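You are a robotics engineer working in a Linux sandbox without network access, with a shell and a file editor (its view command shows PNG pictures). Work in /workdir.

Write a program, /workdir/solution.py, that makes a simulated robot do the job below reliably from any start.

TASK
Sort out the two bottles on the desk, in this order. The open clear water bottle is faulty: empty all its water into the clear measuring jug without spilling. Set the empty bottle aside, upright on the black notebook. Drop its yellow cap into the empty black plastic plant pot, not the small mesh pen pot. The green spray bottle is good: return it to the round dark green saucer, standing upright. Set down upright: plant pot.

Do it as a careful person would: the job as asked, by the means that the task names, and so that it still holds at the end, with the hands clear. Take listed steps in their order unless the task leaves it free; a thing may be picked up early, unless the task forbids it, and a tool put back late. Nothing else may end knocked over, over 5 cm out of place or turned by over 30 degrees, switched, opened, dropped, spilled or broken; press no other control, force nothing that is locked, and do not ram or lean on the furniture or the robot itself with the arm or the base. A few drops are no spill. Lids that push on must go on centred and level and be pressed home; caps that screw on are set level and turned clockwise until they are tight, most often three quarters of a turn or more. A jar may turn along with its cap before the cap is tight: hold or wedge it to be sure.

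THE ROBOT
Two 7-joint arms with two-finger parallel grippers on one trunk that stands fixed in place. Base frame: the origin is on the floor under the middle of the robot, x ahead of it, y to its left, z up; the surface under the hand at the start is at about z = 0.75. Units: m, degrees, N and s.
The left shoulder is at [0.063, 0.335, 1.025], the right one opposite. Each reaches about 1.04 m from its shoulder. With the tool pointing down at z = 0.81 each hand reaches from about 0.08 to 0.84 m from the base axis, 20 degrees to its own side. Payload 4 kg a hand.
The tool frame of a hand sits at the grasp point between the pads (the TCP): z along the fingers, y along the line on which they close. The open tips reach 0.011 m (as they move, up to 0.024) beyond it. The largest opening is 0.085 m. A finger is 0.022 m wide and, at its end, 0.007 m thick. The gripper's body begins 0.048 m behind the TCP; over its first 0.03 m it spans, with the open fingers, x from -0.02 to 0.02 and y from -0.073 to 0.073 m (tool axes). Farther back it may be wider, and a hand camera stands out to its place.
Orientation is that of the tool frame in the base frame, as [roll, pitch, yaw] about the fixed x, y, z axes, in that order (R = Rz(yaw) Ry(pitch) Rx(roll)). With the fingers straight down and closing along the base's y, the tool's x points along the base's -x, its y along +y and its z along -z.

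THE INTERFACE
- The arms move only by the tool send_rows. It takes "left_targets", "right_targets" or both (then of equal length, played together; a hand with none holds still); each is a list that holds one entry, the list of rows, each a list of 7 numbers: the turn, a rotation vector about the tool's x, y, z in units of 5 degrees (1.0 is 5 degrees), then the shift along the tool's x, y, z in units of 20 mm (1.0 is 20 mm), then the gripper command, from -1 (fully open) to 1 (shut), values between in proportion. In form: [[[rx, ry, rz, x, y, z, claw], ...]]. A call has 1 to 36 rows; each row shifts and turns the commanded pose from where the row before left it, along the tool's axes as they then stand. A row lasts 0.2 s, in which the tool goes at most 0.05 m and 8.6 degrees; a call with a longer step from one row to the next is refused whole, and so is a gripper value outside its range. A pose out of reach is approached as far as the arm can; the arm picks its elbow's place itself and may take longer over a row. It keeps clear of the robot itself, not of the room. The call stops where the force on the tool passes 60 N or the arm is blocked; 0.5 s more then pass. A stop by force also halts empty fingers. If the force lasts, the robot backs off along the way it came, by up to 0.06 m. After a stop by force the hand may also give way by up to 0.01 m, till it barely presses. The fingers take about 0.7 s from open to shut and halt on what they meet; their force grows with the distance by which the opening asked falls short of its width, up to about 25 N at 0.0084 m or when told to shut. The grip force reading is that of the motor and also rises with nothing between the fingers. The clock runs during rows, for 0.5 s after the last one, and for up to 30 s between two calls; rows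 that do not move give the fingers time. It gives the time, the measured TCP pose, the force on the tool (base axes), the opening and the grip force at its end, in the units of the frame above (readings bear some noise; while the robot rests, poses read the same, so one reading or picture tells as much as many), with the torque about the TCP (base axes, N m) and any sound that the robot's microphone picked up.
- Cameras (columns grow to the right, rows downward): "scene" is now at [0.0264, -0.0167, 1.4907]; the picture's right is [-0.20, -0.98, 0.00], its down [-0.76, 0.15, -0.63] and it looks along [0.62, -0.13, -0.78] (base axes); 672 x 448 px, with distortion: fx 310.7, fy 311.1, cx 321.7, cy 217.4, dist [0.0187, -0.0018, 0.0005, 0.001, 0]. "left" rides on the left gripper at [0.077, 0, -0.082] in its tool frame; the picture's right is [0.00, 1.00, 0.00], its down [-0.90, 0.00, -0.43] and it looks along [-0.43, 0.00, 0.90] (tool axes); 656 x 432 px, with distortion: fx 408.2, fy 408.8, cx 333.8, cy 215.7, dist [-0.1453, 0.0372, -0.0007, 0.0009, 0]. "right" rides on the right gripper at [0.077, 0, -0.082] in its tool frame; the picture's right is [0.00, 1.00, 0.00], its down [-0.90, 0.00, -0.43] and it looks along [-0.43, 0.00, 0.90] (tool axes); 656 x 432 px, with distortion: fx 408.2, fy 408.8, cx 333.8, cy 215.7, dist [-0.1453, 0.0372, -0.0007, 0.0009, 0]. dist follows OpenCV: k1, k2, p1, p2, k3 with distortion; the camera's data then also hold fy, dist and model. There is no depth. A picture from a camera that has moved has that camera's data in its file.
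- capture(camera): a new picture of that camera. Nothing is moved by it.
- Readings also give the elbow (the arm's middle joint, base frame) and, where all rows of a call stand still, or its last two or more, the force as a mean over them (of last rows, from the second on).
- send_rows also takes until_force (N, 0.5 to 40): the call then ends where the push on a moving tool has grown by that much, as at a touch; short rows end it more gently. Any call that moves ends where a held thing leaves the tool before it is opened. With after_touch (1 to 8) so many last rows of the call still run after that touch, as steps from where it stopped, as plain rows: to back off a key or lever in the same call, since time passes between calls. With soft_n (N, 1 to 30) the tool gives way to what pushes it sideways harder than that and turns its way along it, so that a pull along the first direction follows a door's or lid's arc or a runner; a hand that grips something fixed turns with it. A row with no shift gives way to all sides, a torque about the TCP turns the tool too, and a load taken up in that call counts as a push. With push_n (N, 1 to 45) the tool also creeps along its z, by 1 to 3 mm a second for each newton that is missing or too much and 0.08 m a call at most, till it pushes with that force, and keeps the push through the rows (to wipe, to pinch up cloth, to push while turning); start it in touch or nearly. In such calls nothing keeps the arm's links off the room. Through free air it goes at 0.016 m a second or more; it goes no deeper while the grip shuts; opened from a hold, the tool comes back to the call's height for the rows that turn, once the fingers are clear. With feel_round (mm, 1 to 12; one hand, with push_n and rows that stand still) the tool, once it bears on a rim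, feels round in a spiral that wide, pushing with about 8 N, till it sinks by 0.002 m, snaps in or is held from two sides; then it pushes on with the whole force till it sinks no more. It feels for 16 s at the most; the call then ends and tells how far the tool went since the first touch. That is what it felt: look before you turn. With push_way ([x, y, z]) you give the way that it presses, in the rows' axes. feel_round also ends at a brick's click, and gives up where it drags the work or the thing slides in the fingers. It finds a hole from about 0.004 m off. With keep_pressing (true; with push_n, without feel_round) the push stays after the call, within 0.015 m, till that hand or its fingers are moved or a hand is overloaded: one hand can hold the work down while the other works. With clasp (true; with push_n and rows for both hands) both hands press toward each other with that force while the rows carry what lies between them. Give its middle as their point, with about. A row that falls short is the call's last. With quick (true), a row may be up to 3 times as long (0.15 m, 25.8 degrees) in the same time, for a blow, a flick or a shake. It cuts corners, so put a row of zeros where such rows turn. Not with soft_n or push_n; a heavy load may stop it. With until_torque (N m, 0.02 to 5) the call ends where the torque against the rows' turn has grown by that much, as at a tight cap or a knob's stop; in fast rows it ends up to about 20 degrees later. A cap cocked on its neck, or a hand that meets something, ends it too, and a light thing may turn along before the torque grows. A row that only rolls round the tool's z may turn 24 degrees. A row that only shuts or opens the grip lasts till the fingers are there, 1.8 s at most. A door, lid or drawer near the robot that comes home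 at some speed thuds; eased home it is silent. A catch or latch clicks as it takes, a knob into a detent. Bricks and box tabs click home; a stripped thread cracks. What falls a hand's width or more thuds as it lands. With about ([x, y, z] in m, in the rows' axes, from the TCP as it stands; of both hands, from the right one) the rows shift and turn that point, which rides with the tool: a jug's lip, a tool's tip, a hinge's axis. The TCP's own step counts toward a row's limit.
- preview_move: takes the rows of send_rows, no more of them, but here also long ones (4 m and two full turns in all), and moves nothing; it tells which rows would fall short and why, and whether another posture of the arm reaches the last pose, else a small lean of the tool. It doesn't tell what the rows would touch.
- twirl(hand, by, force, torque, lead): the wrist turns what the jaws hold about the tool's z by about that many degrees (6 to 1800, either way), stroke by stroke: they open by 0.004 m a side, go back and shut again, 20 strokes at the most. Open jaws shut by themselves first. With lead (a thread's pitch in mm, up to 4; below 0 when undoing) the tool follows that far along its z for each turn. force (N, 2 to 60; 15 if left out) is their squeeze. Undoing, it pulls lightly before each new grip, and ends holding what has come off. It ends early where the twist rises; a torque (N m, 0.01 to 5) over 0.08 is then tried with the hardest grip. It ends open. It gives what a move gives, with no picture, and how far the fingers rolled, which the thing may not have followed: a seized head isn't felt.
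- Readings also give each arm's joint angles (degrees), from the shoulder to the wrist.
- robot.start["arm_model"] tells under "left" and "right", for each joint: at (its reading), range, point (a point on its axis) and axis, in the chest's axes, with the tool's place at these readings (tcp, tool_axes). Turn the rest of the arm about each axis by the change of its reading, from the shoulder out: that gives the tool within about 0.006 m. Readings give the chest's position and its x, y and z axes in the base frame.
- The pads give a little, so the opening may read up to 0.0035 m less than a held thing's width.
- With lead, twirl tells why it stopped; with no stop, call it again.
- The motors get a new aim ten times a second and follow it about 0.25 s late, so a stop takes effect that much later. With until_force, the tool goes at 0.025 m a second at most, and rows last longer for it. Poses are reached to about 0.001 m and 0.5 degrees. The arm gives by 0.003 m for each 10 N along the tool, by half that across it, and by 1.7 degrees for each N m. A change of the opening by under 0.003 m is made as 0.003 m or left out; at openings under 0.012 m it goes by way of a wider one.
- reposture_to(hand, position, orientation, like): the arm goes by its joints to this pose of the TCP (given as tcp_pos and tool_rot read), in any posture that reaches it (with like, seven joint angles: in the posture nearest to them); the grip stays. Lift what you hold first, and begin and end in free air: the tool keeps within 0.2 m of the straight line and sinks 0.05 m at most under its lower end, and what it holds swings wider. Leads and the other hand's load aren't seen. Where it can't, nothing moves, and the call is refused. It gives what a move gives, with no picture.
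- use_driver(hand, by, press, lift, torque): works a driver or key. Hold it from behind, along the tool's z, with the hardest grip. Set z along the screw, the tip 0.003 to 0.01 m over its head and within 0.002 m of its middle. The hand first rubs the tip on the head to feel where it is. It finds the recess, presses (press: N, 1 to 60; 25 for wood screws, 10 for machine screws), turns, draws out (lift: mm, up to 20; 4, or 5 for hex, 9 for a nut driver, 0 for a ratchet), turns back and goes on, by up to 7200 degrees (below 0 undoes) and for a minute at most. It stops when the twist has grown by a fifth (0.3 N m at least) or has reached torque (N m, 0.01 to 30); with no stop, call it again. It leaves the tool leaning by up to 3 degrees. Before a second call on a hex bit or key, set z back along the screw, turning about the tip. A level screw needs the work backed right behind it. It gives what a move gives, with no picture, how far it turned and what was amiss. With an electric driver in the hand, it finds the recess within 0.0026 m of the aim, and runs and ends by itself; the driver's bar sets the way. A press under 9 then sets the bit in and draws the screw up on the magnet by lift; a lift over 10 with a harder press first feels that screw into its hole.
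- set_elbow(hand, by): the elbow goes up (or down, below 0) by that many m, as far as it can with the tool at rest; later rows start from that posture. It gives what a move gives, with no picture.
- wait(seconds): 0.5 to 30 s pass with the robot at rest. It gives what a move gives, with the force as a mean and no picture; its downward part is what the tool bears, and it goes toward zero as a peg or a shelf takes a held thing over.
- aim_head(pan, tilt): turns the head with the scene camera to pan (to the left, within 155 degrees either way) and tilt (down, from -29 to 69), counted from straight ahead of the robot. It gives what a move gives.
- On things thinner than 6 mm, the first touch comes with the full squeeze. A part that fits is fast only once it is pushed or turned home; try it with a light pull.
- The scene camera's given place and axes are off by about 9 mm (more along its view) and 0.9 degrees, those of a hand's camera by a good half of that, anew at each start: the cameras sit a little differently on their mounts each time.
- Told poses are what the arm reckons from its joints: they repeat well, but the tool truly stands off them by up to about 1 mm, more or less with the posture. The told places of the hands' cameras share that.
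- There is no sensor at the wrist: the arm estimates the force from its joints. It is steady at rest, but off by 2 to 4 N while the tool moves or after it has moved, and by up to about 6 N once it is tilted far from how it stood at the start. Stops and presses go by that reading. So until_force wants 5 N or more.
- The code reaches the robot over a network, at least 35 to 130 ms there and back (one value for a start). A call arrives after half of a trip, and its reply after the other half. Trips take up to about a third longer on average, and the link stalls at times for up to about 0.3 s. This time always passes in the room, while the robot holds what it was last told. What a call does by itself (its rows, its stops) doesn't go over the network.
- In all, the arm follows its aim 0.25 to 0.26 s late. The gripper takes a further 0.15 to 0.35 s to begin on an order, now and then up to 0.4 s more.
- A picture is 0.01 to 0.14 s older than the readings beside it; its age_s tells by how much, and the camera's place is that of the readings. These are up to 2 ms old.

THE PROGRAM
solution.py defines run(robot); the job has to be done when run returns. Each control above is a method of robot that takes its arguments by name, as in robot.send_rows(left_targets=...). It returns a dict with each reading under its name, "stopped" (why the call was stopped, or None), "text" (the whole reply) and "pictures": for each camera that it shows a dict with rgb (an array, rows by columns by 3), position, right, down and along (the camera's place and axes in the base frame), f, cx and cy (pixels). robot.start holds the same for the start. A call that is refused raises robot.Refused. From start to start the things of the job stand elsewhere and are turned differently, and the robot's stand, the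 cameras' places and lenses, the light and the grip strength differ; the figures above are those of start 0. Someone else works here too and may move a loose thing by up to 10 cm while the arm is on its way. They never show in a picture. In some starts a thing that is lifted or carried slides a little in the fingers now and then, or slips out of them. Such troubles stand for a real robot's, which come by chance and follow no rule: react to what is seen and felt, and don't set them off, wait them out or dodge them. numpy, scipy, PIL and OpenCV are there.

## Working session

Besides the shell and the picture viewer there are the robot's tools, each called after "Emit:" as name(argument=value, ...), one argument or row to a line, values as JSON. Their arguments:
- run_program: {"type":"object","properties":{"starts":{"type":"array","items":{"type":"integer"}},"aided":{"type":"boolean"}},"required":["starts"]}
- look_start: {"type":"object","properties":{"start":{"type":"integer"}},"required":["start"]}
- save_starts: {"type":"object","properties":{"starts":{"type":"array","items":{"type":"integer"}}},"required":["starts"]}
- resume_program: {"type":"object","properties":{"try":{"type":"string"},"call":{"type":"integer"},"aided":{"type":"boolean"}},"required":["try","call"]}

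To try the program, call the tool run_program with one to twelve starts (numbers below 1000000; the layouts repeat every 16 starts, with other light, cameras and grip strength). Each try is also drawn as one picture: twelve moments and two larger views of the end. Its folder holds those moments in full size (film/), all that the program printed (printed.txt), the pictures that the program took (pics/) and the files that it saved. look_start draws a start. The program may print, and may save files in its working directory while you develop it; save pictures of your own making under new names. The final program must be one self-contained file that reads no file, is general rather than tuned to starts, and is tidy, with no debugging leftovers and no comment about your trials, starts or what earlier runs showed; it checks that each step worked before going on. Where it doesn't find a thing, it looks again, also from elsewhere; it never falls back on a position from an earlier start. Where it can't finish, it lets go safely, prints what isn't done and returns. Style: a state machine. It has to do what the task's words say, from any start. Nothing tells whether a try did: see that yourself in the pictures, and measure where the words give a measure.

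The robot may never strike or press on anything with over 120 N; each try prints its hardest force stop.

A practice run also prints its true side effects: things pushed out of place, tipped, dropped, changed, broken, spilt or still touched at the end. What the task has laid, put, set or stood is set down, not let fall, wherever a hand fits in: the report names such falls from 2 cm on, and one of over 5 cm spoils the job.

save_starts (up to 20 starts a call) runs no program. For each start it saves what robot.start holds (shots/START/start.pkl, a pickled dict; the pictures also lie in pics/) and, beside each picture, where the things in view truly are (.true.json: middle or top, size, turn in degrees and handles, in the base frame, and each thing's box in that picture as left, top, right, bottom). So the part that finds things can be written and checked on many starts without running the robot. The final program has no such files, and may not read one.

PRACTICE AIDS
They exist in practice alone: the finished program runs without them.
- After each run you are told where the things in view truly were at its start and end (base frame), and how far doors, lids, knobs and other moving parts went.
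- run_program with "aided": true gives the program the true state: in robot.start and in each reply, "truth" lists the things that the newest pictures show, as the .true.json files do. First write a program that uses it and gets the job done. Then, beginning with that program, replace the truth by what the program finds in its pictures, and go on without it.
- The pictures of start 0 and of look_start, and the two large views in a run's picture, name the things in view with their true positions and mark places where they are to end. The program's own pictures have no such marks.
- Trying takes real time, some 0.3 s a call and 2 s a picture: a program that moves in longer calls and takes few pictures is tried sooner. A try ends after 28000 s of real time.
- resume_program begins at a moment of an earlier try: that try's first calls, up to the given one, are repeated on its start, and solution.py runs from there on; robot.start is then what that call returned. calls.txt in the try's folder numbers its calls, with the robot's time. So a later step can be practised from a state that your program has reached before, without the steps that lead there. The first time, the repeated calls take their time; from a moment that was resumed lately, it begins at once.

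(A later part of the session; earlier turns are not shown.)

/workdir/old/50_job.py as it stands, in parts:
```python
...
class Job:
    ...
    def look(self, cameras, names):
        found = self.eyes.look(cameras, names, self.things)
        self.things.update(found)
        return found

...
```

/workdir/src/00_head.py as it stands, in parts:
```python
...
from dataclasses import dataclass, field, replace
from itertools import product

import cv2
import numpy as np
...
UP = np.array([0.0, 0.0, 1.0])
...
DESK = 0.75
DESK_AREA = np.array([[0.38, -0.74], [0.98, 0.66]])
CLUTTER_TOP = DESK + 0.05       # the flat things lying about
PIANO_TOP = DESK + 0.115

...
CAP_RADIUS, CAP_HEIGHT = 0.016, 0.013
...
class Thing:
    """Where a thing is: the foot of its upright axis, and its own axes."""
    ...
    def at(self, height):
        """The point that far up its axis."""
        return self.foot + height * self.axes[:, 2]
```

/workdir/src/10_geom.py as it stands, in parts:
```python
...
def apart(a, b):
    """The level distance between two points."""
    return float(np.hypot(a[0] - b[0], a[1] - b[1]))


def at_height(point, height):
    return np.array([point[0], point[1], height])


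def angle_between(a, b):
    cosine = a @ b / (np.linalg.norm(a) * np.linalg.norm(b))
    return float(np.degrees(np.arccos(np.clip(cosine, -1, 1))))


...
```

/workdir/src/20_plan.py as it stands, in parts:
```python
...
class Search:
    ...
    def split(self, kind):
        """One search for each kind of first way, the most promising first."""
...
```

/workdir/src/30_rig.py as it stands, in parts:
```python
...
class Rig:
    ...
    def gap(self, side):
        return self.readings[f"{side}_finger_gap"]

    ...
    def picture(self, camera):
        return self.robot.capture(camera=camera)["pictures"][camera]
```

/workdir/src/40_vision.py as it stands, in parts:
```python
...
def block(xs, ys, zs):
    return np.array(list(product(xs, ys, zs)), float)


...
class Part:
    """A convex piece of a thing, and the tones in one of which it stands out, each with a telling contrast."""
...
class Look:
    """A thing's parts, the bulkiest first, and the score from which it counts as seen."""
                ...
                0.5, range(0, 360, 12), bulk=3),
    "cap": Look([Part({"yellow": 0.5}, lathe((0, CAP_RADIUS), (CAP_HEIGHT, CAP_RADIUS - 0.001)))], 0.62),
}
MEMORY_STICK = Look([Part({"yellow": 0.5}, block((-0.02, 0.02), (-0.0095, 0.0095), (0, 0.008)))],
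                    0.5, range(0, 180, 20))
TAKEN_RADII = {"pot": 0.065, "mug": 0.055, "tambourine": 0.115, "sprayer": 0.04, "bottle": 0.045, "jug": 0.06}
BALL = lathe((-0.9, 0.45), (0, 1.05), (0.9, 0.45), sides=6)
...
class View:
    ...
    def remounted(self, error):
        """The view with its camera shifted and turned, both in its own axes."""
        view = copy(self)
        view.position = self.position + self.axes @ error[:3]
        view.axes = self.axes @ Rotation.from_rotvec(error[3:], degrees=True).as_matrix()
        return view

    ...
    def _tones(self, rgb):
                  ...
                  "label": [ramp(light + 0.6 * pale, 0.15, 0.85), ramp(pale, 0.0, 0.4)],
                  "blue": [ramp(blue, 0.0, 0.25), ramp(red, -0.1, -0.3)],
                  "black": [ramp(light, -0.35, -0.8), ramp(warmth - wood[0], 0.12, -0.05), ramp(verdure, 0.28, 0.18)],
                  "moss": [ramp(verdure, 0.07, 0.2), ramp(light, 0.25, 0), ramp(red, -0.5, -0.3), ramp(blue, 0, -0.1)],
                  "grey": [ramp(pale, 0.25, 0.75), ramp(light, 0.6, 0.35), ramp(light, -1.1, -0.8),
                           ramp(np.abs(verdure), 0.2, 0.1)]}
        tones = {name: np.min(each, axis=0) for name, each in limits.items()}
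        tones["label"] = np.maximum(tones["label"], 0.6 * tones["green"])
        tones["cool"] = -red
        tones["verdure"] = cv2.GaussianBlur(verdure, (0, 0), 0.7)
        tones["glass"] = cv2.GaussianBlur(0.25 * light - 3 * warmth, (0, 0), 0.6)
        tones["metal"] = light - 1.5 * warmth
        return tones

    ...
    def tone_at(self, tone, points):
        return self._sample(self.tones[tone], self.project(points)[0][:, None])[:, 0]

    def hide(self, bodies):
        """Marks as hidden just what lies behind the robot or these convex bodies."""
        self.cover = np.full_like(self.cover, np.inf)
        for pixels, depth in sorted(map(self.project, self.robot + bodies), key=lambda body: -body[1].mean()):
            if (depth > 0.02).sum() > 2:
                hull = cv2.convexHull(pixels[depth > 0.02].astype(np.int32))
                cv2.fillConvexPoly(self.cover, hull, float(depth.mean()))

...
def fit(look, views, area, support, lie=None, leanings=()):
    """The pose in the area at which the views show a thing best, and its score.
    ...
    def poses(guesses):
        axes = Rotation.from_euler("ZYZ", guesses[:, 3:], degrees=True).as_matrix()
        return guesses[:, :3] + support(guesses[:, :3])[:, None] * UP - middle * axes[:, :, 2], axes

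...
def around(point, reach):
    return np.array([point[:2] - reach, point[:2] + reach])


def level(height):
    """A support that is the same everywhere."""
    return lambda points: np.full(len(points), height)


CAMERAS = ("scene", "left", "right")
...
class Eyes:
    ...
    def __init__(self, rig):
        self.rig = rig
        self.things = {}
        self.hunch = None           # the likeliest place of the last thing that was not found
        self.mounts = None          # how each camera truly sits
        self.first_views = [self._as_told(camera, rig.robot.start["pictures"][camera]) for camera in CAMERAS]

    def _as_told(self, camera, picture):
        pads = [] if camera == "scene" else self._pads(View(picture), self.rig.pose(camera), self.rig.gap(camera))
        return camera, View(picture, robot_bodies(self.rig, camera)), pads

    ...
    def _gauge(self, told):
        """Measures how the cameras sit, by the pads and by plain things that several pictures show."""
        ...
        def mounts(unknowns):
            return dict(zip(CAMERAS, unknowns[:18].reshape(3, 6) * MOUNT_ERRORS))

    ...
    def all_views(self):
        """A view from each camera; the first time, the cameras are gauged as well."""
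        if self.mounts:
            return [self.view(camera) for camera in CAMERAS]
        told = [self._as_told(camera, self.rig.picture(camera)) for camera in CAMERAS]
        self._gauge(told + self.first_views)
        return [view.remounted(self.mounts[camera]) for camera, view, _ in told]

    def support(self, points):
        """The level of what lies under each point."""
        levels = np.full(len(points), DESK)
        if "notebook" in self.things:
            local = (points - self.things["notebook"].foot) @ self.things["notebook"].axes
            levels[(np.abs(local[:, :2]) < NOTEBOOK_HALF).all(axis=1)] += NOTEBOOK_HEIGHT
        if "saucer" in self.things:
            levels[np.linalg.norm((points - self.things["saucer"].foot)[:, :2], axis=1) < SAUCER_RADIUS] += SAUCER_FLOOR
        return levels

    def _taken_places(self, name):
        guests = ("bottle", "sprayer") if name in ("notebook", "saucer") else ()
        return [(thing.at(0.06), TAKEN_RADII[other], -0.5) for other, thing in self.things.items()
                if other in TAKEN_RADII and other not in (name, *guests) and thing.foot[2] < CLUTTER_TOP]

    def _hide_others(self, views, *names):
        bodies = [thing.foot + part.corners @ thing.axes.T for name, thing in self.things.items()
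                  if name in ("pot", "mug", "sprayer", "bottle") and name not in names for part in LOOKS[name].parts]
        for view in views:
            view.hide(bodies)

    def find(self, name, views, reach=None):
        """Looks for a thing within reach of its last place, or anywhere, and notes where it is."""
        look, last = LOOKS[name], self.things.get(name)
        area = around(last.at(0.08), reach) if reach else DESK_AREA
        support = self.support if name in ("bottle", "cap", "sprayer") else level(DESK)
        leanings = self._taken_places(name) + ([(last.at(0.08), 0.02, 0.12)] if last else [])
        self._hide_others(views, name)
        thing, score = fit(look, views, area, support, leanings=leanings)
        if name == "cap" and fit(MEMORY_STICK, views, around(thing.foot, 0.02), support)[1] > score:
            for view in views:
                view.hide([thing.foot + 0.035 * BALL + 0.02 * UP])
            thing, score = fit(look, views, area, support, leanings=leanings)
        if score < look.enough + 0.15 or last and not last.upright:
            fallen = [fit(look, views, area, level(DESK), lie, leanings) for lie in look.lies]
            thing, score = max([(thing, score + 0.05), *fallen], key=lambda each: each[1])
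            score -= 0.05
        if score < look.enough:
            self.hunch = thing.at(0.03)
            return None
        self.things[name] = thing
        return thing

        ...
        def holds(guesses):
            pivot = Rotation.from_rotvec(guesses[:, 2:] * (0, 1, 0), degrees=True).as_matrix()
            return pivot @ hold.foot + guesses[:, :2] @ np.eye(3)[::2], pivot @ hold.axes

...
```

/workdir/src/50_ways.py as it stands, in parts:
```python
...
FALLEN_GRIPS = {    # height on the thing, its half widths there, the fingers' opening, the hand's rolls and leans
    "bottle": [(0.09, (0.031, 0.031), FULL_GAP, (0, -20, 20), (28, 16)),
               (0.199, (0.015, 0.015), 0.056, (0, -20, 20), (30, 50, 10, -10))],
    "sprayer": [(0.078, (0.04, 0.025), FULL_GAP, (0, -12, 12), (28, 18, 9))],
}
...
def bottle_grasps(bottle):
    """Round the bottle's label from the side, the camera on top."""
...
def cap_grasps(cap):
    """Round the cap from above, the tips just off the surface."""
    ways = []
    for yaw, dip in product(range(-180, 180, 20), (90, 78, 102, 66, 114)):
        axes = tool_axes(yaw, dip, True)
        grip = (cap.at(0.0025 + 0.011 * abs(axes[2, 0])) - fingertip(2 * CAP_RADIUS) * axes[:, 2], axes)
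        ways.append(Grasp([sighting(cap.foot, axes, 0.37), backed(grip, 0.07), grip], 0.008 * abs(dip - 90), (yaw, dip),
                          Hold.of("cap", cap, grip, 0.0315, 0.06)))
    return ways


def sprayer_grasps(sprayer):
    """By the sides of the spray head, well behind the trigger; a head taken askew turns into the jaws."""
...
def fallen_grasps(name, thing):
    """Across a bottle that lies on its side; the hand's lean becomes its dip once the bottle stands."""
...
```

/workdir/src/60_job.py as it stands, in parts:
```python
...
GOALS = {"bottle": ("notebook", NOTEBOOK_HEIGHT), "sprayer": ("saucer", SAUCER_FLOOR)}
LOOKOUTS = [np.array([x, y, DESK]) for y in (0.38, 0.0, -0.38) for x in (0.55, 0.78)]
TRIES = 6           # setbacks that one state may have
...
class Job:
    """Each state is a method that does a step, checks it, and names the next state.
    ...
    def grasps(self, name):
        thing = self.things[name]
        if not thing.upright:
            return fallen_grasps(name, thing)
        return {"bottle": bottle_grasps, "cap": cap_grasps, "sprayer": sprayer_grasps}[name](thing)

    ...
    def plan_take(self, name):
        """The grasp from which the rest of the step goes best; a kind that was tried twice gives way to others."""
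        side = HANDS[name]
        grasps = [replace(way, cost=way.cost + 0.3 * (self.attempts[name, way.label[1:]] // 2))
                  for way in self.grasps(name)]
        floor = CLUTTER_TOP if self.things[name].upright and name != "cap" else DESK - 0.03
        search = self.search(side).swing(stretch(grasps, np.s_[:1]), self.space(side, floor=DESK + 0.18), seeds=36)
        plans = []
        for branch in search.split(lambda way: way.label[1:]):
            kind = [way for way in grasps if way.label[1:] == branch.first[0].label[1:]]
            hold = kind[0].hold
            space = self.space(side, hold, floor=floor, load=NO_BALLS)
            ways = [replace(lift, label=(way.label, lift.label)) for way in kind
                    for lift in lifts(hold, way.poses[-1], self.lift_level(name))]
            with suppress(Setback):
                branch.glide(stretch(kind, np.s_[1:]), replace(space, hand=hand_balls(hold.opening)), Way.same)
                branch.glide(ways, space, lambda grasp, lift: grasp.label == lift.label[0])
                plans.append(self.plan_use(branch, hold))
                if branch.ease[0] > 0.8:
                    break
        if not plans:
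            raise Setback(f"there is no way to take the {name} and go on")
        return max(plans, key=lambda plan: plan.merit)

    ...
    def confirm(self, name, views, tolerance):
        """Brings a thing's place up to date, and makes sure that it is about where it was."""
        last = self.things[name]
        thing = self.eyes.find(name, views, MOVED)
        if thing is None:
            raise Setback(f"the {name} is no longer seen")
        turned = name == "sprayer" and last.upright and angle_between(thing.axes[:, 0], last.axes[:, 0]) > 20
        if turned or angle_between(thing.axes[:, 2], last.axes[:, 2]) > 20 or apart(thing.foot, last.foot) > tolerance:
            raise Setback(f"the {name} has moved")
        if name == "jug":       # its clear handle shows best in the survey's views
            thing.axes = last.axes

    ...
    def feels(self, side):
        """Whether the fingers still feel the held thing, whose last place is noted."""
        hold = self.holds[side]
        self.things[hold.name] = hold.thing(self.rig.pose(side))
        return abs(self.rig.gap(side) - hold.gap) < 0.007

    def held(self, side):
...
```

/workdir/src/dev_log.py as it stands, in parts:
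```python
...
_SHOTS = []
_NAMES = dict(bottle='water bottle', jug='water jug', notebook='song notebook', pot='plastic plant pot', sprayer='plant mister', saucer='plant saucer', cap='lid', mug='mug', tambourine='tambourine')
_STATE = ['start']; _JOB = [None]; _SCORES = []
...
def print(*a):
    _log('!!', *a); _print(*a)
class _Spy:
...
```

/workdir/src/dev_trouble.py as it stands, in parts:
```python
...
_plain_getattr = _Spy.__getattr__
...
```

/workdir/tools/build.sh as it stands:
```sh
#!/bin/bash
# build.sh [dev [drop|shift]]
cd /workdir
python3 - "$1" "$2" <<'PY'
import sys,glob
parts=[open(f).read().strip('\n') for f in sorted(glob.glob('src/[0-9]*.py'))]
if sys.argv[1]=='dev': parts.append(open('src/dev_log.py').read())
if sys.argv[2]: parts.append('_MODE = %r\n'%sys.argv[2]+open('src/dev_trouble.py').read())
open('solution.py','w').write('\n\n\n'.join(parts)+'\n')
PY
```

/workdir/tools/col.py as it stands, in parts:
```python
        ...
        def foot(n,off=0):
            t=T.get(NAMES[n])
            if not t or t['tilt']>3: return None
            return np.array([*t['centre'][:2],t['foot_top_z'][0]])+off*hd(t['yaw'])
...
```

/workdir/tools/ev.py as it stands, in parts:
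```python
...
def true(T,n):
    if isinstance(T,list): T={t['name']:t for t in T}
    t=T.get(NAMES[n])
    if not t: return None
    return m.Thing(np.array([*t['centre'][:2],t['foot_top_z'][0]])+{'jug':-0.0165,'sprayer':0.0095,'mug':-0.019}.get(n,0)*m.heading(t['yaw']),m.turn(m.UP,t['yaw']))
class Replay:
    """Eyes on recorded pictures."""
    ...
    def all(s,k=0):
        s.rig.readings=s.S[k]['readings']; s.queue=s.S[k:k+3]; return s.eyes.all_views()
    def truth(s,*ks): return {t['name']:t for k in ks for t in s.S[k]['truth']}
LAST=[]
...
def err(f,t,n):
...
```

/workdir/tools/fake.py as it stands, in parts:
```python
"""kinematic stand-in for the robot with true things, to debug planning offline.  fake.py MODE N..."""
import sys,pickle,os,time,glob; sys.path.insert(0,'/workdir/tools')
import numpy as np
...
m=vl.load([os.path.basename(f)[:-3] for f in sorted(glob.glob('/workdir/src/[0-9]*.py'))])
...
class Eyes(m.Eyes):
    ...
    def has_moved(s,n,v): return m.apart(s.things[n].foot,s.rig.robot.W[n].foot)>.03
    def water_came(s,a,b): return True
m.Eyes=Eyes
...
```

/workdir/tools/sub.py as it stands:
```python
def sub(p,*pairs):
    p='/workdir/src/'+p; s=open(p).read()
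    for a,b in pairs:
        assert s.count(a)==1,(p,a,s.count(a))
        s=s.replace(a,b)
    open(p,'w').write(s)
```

```bash
cd /workdir && python3 - <<'E'
import sys; sys.path.insert(0,'tools')
from sub import sub
sub('00_head.py', ('''DESK_AREA = np.array([[0.38, -0.74], [0.98, 0.66]])
''','''DESK_AREA = np.array([[0.38, -0.74], [0.98, 0.66]])
ROLLING_AREA = np.array([[0.36, -0.5], [0.98, 0.9]])    # where a cap that has fallen may end up
'''))
sub('40_vision.py',
('''(CAP_HEIGHT, CAP_RADIUS - 0.001)))], 0.62),''','''(CAP_HEIGHT, CAP_RADIUS - 0.001)))],
                0.62, lies=((CAP_RADIUS, 90, 0),)),'''),
('''        tones["cool"] = -red
''','''        tones["bare"] = 1 - pale
        tones["cool"] = -red
'''),
('''        self.mounts = None          # how each camera truly sits
''','''        self.mounts = None          # how each camera truly sits
        self.latest = []            # views from all cameras
'''),
('''        if self.mounts:
            return [self.view(camera) for camera in CAMERAS]
        told = [self._as_told(camera, self.rig.picture(camera)) for camera in CAMERAS]
        self._gauge(told + self.first_views)
        return [view.remounted(self.mounts[camera]) for camera, view, _ in told]
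''','''        if self.mounts:
            self.latest = [self.view(camera) for camera in CAMERAS]
        else:
            told = [self._as_told(camera, self.rig.picture(camera)) for camera in CAMERAS]
            self._gauge(told + self.first_views)
            self.latest = [view.remounted(self.mounts[camera]) for camera, view, _ in told]
        return self.latest

    def clutter(self, grasp):
        """The share of the desk under a low grip's open fingers that no view shows to be bare."""
        position, axes = grasp.poses[-1]
        if position[2] > CLUTTER_TOP:
            return 0.0
        across = grasp.hold.opening / 2 + np.array([0, 0.008, 0.016, 0.028])
        spots = at_height(position, DESK) + block((-0.014, 0, 0.014), (*across, *-across), (0,)) @ axes.T * (1, 1, 0)
        return 1 - float(np.max([view.tone_at("bare", spots) for view in self.latest], axis=0).mean())
'''),
('''        area = around(last.at(0.08), reach) if reach else DESK_AREA
        support = self.support if name in ("bottle", "cap", "sprayer") else level(DESK)
        leanings = self._taken_places(name) + ([(last.at(0.08), 0.02, 0.12)] if last else [])
        self._hide_others(views, name)
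        thing, score = fit(look, views, area, support, leanings=leanings)
        if name == "cap" and fit(MEMORY_STICK, views, around(thing.foot, 0.02), support)[1] > score:
            for view in views:
                view.hide([thing.foot + 0.035 * BALL + 0.02 * UP])
            thing, score = fit(look, views, area, support, leanings=leanings)
        if score < look.enough + 0.15 or last and not last.upright:
            fallen = [fit(look, views, area, level(DESK), lie, leanings) for lie in look.lies]
            thing, score = max([(thing, score + 0.05), *fallen], key=lambda each: each[1])
            score -= 0.05
        if score < look.enough:
''','''        middle = last and last.at(look.parts[0].corners[:, 2].mean())
        area = around(middle, reach) if reach else ROLLING_AREA if name == "cap" else DESK_AREA
        support = self.support if name in ("bottle", "cap", "sprayer") else level(DESK)
        leanings = self._taken_places(name) + ([(middle, 0.02, 0.12)] if last else [])

        def likeliest():
            standing, score = fit(look, views, area, support, leanings=leanings)
            if score > look.enough + 0.15 and (not last or last.upright):
                return standing, score
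            fallen = [fit(look, views, area, level(DESK), lie, leanings) for lie in look.lies]
            return max([(standing, score), *((each, rating - 0.05) for each, rating in fallen)], key=itemgetter(1))

        self._hide_others(views, name)
        thing, score = likeliest()
        if name == "cap" and fit(MEMORY_STICK, views, around(thing.foot, 0.02), support)[1] > score:
            for view in views:
                view.hide([at_height(thing.foot, DESK + 0.02) + 0.035 * BALL])
            thing, score = likeliest()
        if score < look.enough:
'''))
sub('00_head.py',('from itertools import product\n','from itertools import product\nfrom operator import itemgetter\n'))
sub('50_ways.py',
('''    """Round the cap from above, the tips just off the surface."""
    ways = []
    for yaw, dip in product(range(-180, 180, 20), (90, 78, 102, 66, 114)):
''','''    """Round the cap from above, the tips just off the surface; one on its edge is taken the same way."""
    if not cap.upright:
        cap = Thing(cap.at(CAP_HEIGHT / 2) - CAP_RADIUS * UP)
    ways = []
    for yaw, dip in product(range(-180, 180, 15), (90, 78, 102, 66, 114)):
'''))
sub('60_job.py',
('''LOOKOUTS = [np.array([x, y, DESK]) for y in (0.38, 0.0, -0.38) for x in (0.55, 0.78)]''',
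 '''LOOKOUTS = [np.array([x, y, DESK]) for y in (0.38, 0.0, -0.38, 0.68) for x in (0.55, 0.78)]'''),
('''        if not thing.upright:
            return fallen_grasps(name, thing)''','''        if name in FALLEN_GRIPS and not thing.upright:
            return fallen_grasps(name, thing)'''),
('''        grasps = [replace(way, cost=way.cost + 0.3 * (self.attempts[name, way.label[1:]] // 2))
                  for way in self.grasps(name)]
''','''        grasps = self.grasps(name)
        for way in grasps:
            way.cost += self.eyes.clutter(way) + 0.3 * (self.attempts[name, way.label[1:]] // 2)
'''),
('''        if turned or angle_between(thing.axes[:, 2], last.axes[:, 2]) > 20 or apart(thing.foot, last.foot) > tolerance:
''','''        tipped = name != "cap" and angle_between(thing.axes[:, 2], last.axes[:, 2]) > 20
        if turned or tipped or apart(thing.foot, last.foot) > tolerance:
'''),
('''        return abs(self.rig.gap(side) - hold.gap) < 0.007
''','''        least = CAP_HEIGHT if hold.name == "cap" else hold.gap
        return least - 0.007 < self.rig.gap(side) < hold.gap + 0.007
'''))
s=open('src/dev_trouble.py').read()
s+='''
if 'capfall' in _MODE:
    _job_init3 = Job.__init__
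    def _caponly(self, robot):
        _job_init3(self, robot); self.done = {'pour', 'bottle', 'sprayer'}
    Job.__init__ = _caponly
    Job.stands_on_goal = lambda self, name: True
    _FALLS = []
    def _falling(self, name):
        call = _plain_getattr(self, name)
        if name != 'send_rows': return call
        def f(**a):
            rows = a.get('left_targets', [[]])[0]
            if _JOB[0].holds['left'] and len(rows) > 3 and len(_FALLS) < 3:
                rng = np.random.default_rng(int(abs(self.start['left_tcp_pos'][0]) * 1e4) + len(_FALLS))
                if _STATE[0] == 'drop_cap' or rng.random() < 0.6:
                    _FALLS.append(1)
                    k = int(rng.integers(6, 12)) if _STATE[0] == 'take_cap' else int(rng.integers(1, 3))
                    d = rng.normal(size=2); d *= rng.uniform(0.3, 1.6) / np.linalg.norm(d)
                    call(left_targets=[[list(r) for r in rows[:k]] + [[*d.tolist(), 0, 0, 0, 0, 1.0]] * 6 + [[0, 0, 0, 0, 0, 0, -0.3]] * 6])
                    r = dict(call(left_targets=[[[0, 0, 0, 0, 0, 0, 1.0]]])); r['stopped'] = 'TEST DROP'
                    return r
            return call(**a)
        return f
    _Spy.__getattr__ = _falling
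'''
open('src/dev_trouble.py','w').write(s)
E
sed -i 's/    def water_came(s,a,b): return True/    def water_came(s,a,b): return True\n    def clutter(s,g): return 0.0/' tools/fake.py
tools/build.sh dev capfall && python3 tools/fake.py cap 0 1 2 3 | cut -c1-330
```

```text
0 t180 cpu15 bot (-115,25) (-150,0) 0.82 | cap (-45,78) -80 1.00 | drop [0.62 0.43] yaw 218 | !!take_cap: the left hand was stopped: left the tool | cap (90,102) 60 1.00 | spr (0,0,70,False) 75 1.00
1 t166 cpu16 bot (-55,25) (-150,0) 0.79 | cap (-75,90) -100 1.00 | drop [0.64 0.44] yaw 112 | !!take_cap: the left hand was stopped: left the tool | cap (-75,90) -100 1.00 | spr (0,180,50,True) -60 1.00
2 t172 cpu15 bot (-60,25) (-75,0) 0.76 | cap (-90,90) -100 1.00 | drop [0.66 0.43] yaw 67 | !!take_cap: the left hand was stopped: left the tool | cap (-135,90) -180 1.00 | spr (0,180,70,True) -60 1.00
3 t189 cpu16 bot (-10,25) (-75,0) 0.50 | cap (-165,90) -180 1.00 | drop [0.66 0.38] yaw 172 | !!take_cap: the left hand was stopped: left the tool | cap (75,90) 80 1.00 | spr (0,0,50,True) -30 1.00
```

```bash
cd /workdir && python3 - <<'E'
import sys; sys.path.insert(0,'tools')
from sub import sub
sub('40_vision.py',
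('''        """The share of the desk under a low grip's open fingers that no view shows to be bare."""
        position, axes = grasp.poses[-1]
        if position[2] > CLUTTER_TOP:
            return 0.0
''','''        """The share of the desk under a grasp's open fingers that no view shows to be bare."""
        position, axes = grasp.poses[-1]
'''))
sub('60_job.py',
('''        if name in FALLEN_GRIPS and not thing.upright:
            return fallen_grasps(name, thing)
        return {"bottle": bottle_grasps, "cap": cap_grasps, "sprayer": sprayer_grasps}[name](thing)
''','''        if name == "cap":
            return [replace(way, cost=way.cost + self.eyes.clutter(way)) for way in cap_grasps(thing)]
        if not thing.upright:
            return fallen_grasps(name, thing)
        return bottle_grasps(thing) if name == "bottle" else sprayer_grasps(thing)
'''),
('''        grasps = self.grasps(name)
        for way in grasps:
            way.cost += self.eyes.clutter(way) + 0.3 * (self.attempts[name, way.label[1:]] // 2)
''','''        grasps = [replace(way, cost=way.cost + 0.3 * (self.attempts[name, way.label[1:]] // 2))
                  for way in self.grasps(name)]
'''))
E
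tools/build.sh dev capfall && python3 tools/fake.py cap 4 | cut -c1-330
python3 - <<'E'
import sys,time; sys.path.insert(0,'/workdir/tools')
from ev import *
import glob
# cap search on the first and the last survey of recorded runs: true cap present / hidden in the pot
for r in sorted(glob.glob('/workdir/runs/017*'))+sorted(glob.glob('/workdir/runs/015*')):
    P=Replay(r.split('/')[-1]); V=P.all(); T=P.truth(0,1,2)
    for n in m.LOOKS:
        if n!='cap': P.eyes.find(n,V)
    LAST.clear(); a=err(P.eyes.find('cap',V),true(T,'cap'),'cap'); P.eyes.things.pop('cap',None)
    k=len(P.S)-3; V=P.all(k)
    for n in m.LOOKS:
        if n!='cap': P.eyes.find(n,V)
    LAST.clear(); f=P.eyes.find('cap',V)
    print(r[-11:],a,'| end:',err(f,None,'cap'),f and f.foot,P.eyes.hunch,flush=True)
E
```

```text
4 t170 cpu16 bot (-35,32) (-75,0) 0.95 | cap (-120,90) -140 1.00 | drop [0.59 0.43] yaw 135 | !!take_cap: the left hand was stopped: left the tool | cap (-120,90) -160 1.00 | spr (0,180,70,False) 105 1.00
017_start58 +0,+0 0.84/1.08/0.74/0.76 | end: ? 0.84/1.09/0.41/0.77 [ 0.79 -0.21  0.76] None
017_start64 +0,+0 1.06/0.68 | end: ? 0.82/1.07/0.49/0.75 [ 0.79 -0.15  0.76] None
017_start65 -1,+0 1.06/0.69 | end: ? 0.84/1.07/0.43/0.81 [ 0.84 -0.16  0.76] None
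017_start66 +216,-612 0.81/1.08/0.72/0.77 FALLEN | end: ? 0.82/1.09/0.44/0.85 [ 0.84 -0.2   0.76] None
017_start67 +0,-1 0.99/0.64 | end: ? 0.82/0.98/0.30/0.76 [ 0.89 -0.19  0.77] None
017_start68 +0,-1 1.01/0.68 | end: ? 0.80/0.98/0.39/0.76 [ 0.84 -0.19  0.77] None
017_start69 +0,-2 0.93/0.61 | end: ? 0.82/1.09/0.27/0.83 [ 0.79 -0.15  0.77] None
017_start70 -1,-1 0.90/0.57 | end: ? 0.82/1.00/0.41/0.74 [ 0.89 -0.14  0.77] None
015_start55 +0,-1 0.88/0.53 | end: ? 0.79/1.03/0.47/0.74 [ 0.79 -0.19  0.77] None
015_start56 +0,-1 1.06/0.71 | end: ? 0.80/1.04/0.46/0.75 [ 0.85 -0.2   0.76] None
015_start57 +0,+1 1.05/0.71 | end: ? 0.85/1.09/0.39/0.83 [ 0.89 -0.21  0.76] None
015_start58 +0,-1 0.85/1.09/0.74/0.78 | end: ? 0.79/1.10/0.30/0.79 [ 0.79 -0.21  0.76] None
015_start59 -1,-3 0.99/0.62 | end: ? 0.80/0.79 [ 0.9  -0.15  0.75] None
015_start60 +0,+0 0.87/0.53 | end: ? 0.82/0.88/0.27/0.95 [ 0.84 -0.24  0.77] None
015_start61 +0,+0 0.87/0.50 | end: ? 0.78/1.06/0.35/0.70 [ 0.79 -0.14  0.77] None
015_start62 +0,-1 0.99/0.66 | end: ? 0.77/0.78/1.07/0.46/0.74 [ 0.79 -0.26  0.76] None
015_start63 -2,+0 1.03/0.65 | end: ? 0.83/1.06/0.47/0.81 [ 0.84 -0.2   0.76] None
015_start64 +0,-1 1.06/0.68 | end: NONE 0.58/0.66/0.83/0.02/0.65 None [ 0.78 -0.18  0.76]
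```

```bash
cd /workdir && python3 - <<'E'
import sys; sys.path.insert(0,'tools')
from sub import sub
sub('40_vision.py',
('''    "cap": Look([''','''    "memory stick": Look([Part({"yellow": 0.5}, block((-0.02, 0.02), (-0.0095, 0.0095), (0, 0.008)))],
                         0.8, range(0, 180, 20)),
    "cap": Look(['''),
('''MEMORY_STICK = Look([Part({"yellow": 0.5}, block((-0.02, 0.02), (-0.0095, 0.0095), (0, 0.008)))],
                    0.5, range(0, 180, 20))
''',''),
('''        guests = ("bottle", "sprayer") if name in ("notebook", "saucer") else ()
        return [(thing.at(0.06), TAKEN_RADII[other], -0.5) for other, thing in self.things.items()
                if other in TAKEN_RADII and other not in (name, *guests) and thing.foot[2] < CLUTTER_TOP]
''','''        """Where a thing is not likely to be, since another is there; the memory stick is as yellow as the cap."""
        radii = {**TAKEN_RADII, "memory stick": 0.05} if name == "cap" else TAKEN_RADII
        guests = ("bottle", "sprayer") if name in ("notebook", "saucer") else ()
        return [(thing.at(0.06), radii[other], -0.5) for other, thing in self.things.items()
                if other in radii and other not in (name, *guests) and thing.foot[2] < CLUTTER_TOP]
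'''),
('''
        def likeliest():
            standing, score = fit(look, views, area, support, leanings=leanings)
            if score > look.enough + 0.15 and (not last or last.upright):
                return standing, score
            fallen = [fit(look, views, area, level(DESK), lie, leanings) for lie in look.lies]
            return max([(standing, score), *((each, rating - 0.05) for each, rating in fallen)], key=itemgetter(1))

        self._hide_others(views, name)
        thing, score = likeliest()
        if name == "cap" and fit(MEMORY_STICK, views, around(thing.foot, 0.02), support)[1] > score:
            for view in views:
                view.hide([at_height(thing.foot, DESK + 0.02) + 0.035 * BALL])
            thing, score = likeliest()
''','''        self._hide_others(views, name)
        thing, score = fit(look, views, area, support, leanings=leanings)
        if score < look.enough + 0.15 or last and not last.upright:
            fallen = [fit(look, views, area, level(DESK), lie, leanings) for lie in look.lies]
            thing, score = max([(thing, score + 0.05), *fallen], key=lambda each: each[1])
            score -= 0.05
'''))
sub('00_head.py',('from operator import itemgetter\n',''))
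E
sed -i "s/tambourine='tambourine')/tambourine='tambourine', **{'memory stick': 'x'})/" src/dev_log.py
tools/build.sh dev capfall
cat > tools/capev.py <<'E'
import sys,time; sys.path.insert(0,'/workdir/tools')
from ev import *
import glob
for r in sorted(sum((glob.glob('/workdir/runs/%s*'%p) for p in sys.argv[1:]),[])):
    P=Replay(r.split('/')[-1]); V=P.all(); T=P.truth(0,1,2); out=[]
    for k in (0,len(P.S)-3):
        if k: V=P.all(k)
        P.eyes.things.pop('cap',None)
        for n in m.LOOKS:
            LAST.clear(); f=P.eyes.find(n,V)
            if n=='memory stick': out.append('stick %.2f %s'%(LAST[0],f and f.foot[:2]))
        out.append(err(f,None if k else true(T,'cap'),'cap')+(' %s'%(P.eyes.hunch[:2] if f is None else f.foot[:2]) if k else ''))
    print(r[-11:],' | '.join(out),flush=True)
E
export OMP_NUM_THREADS=1; (python3 tools/capev.py 017 012_start1 > /tmp/a.txt &  python3 tools/capev.py 015 012_start7 012_start8 012_start9 > /tmp/b.txt; wait); cat /tmp/a.txt /tmp/b.txt
```

```text
012_start10 stick 1.06 [ 0.8 -0.2] | +0,+0 0.85 | stick 1.17 [ 0.8 -0.2] | NONE 0.35/0.37 [ 0.8 -0.2]
012_start11 stick 0.97 [ 0.9  -0.15] | -1,-1 0.94 | stick 1.15 [ 0.9  -0.15] | NONE 0.32/0.28 [ 0.9  -0.15]
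012_start12 stick 1.00 [ 0.85 -0.25] | +0,+0 0.96 | stick 1.09 [ 0.85 -0.25] | NONE 0.35/0.41 [ 0.85 -0.23]
012_start13 stick 1.09 [ 0.8  -0.15] | +1,-1 0.98 | stick 0.99 [ 0.8  -0.15] | NONE 0.14/0.23 [ 0.79 -0.12]
012_start14 stick 1.04 [ 0.8  -0.25] | -2,+0 0.91 | stick 1.19 [ 0.8  -0.25] | NONE 0.28/0.38 [ 0.8  -0.27]
012_start15 stick 1.04 [ 0.85 -0.2 ] | +0,-1 1.02 | stick 1.18 [ 0.85 -0.2 ] | NONE 0.34/0.38 [ 0.84 -0.2 ]
017_start58 stick 1.08 [ 0.8 -0.2] | -1,+0 0.85 | stick 1.21 [ 0.8 -0.2] | NONE 0.34/0.34 [ 0.8 -0.2]
017_start64 stick 1.03 [ 0.8  -0.15] | +0,+0 1.06 | stick 1.19 [ 0.8  -0.15] | NONE 0.32/0.28 [ 0.79 -0.15]
017_start65 stick 0.95 [ 0.85 -0.15] | -1,+0 1.06 | stick 1.19 [ 0.85 -0.15] | NONE 0.34/0.34 [ 0.85 -0.14]
017_start66 stick 1.08 [ 0.85 -0.2 ] | +0,-1 0.84 | stick 1.21 [ 0.85 -0.2 ] | NONE 0.32/0.39 [ 0.85 -0.22]
017_start67 stick 0.63 None | +0,-1 0.99 | stick 0.98 [ 0.9 -0.2] | NONE 0.32/0.32 [ 0.89 -0.21]
017_start68 stick 0.89 [ 0.85 -0.2 ] | +0,-1 1.01 | stick 1.10 [ 0.85 -0.2 ] | NONE 0.30/0.33 [ 0.85 -0.2 ]
017_start69 stick 1.09 [ 0.8  -0.15] | +0,-2 0.93 | stick 1.21 [ 0.8  -0.15] | NONE 0.32/0.36 [ 0.8  -0.15]
017_start70 stick 0.97 [ 0.9  -0.15] | -1,-1 0.90 | stick 1.12 [ 0.9  -0.14] | NONE 0.31/0.29 [ 0.9  -0.15]
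/012_start7 stick 1.08 [ 0.8 -0.2] | +0,-1 0.89 | stick 1.20 [ 0.8 -0.2] | NONE 0.32/0.38 [ 0.8  -0.17]
/012_start8 stick 1.09 [ 0.85 -0.2 ] | -1,-1 1.05 | stick 0.67 None | NONE 0.12/0.22 [ 0.86 -0.12]
/012_start9 stick 1.06 [ 0.9 -0.2] | +0,-2 1.06 | stick 0.93 [ 0.9 -0.2] | NONE 0.37/0.31 [ 0.81 -0.1 ]
015_start55 stick 1.06 [ 0.8 -0.2] | +0,-2 0.88 | stick 1.15 [ 0.8 -0.2] | NONE 0.29/0.27 [ 0.8 -0.2]
015_start56 stick 1.09 [ 0.85 -0.2 ] | +0,+0 1.06 | stick 1.16 [ 0.85 -0.2 ] | NONE 0.30/0.27 [ 0.85 -0.2 ]
015_start57 stick 1.07 [ 0.9 -0.2] | +1,+1 1.05 | stick 1.21 [ 0.9 -0.2] | NONE 0.35/0.41 [ 0.9  -0.18]
015_start58 stick 1.09 [ 0.8 -0.2] | -1,+0 0.85 | stick 1.22 [ 0.8 -0.2] | NONE 0.29/0.38 [ 0.8  -0.22]
015_start59 stick 1.00 [ 0.89 -0.15] | +0,-3 0.98 | stick 0.91 [ 0.9  -0.15] | NONE 0.30/0.30 [ 0.9  -0.15]
015_start60 stick 0.99 [ 0.85 -0.25] | +0,+0 0.87 | stick 1.00 [ 0.85 -0.25] | NONE 0.32/0.45 [ 0.84 -0.27]
015_start61 stick 1.08 [ 0.8  -0.15] | +0,+0 0.87 | stick 1.19 [ 0.8  -0.15] | NONE 0.28/0.26 [ 0.79 -0.15]
015_start62 stick 1.09 [ 0.8  -0.25] | +0,-1 0.99 | stick 1.19 [ 0.8  -0.25] | NONE 0.27/0.28 [ 0.8  -0.24]
015_start63 stick 1.06 [ 0.85 -0.2 ] | -2,+0 1.03 | stick 1.19 [ 0.85 -0.2 ] | NONE 0.33/0.33 [ 0.85 -0.2 ]
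015_start64 stick 1.05 [ 0.8  -0.15] | +0,-1 1.06 | stick 0.95 [ 0.8  -0.14] | NONE 0.08/0.16 [ 0.78 -0.18]
```

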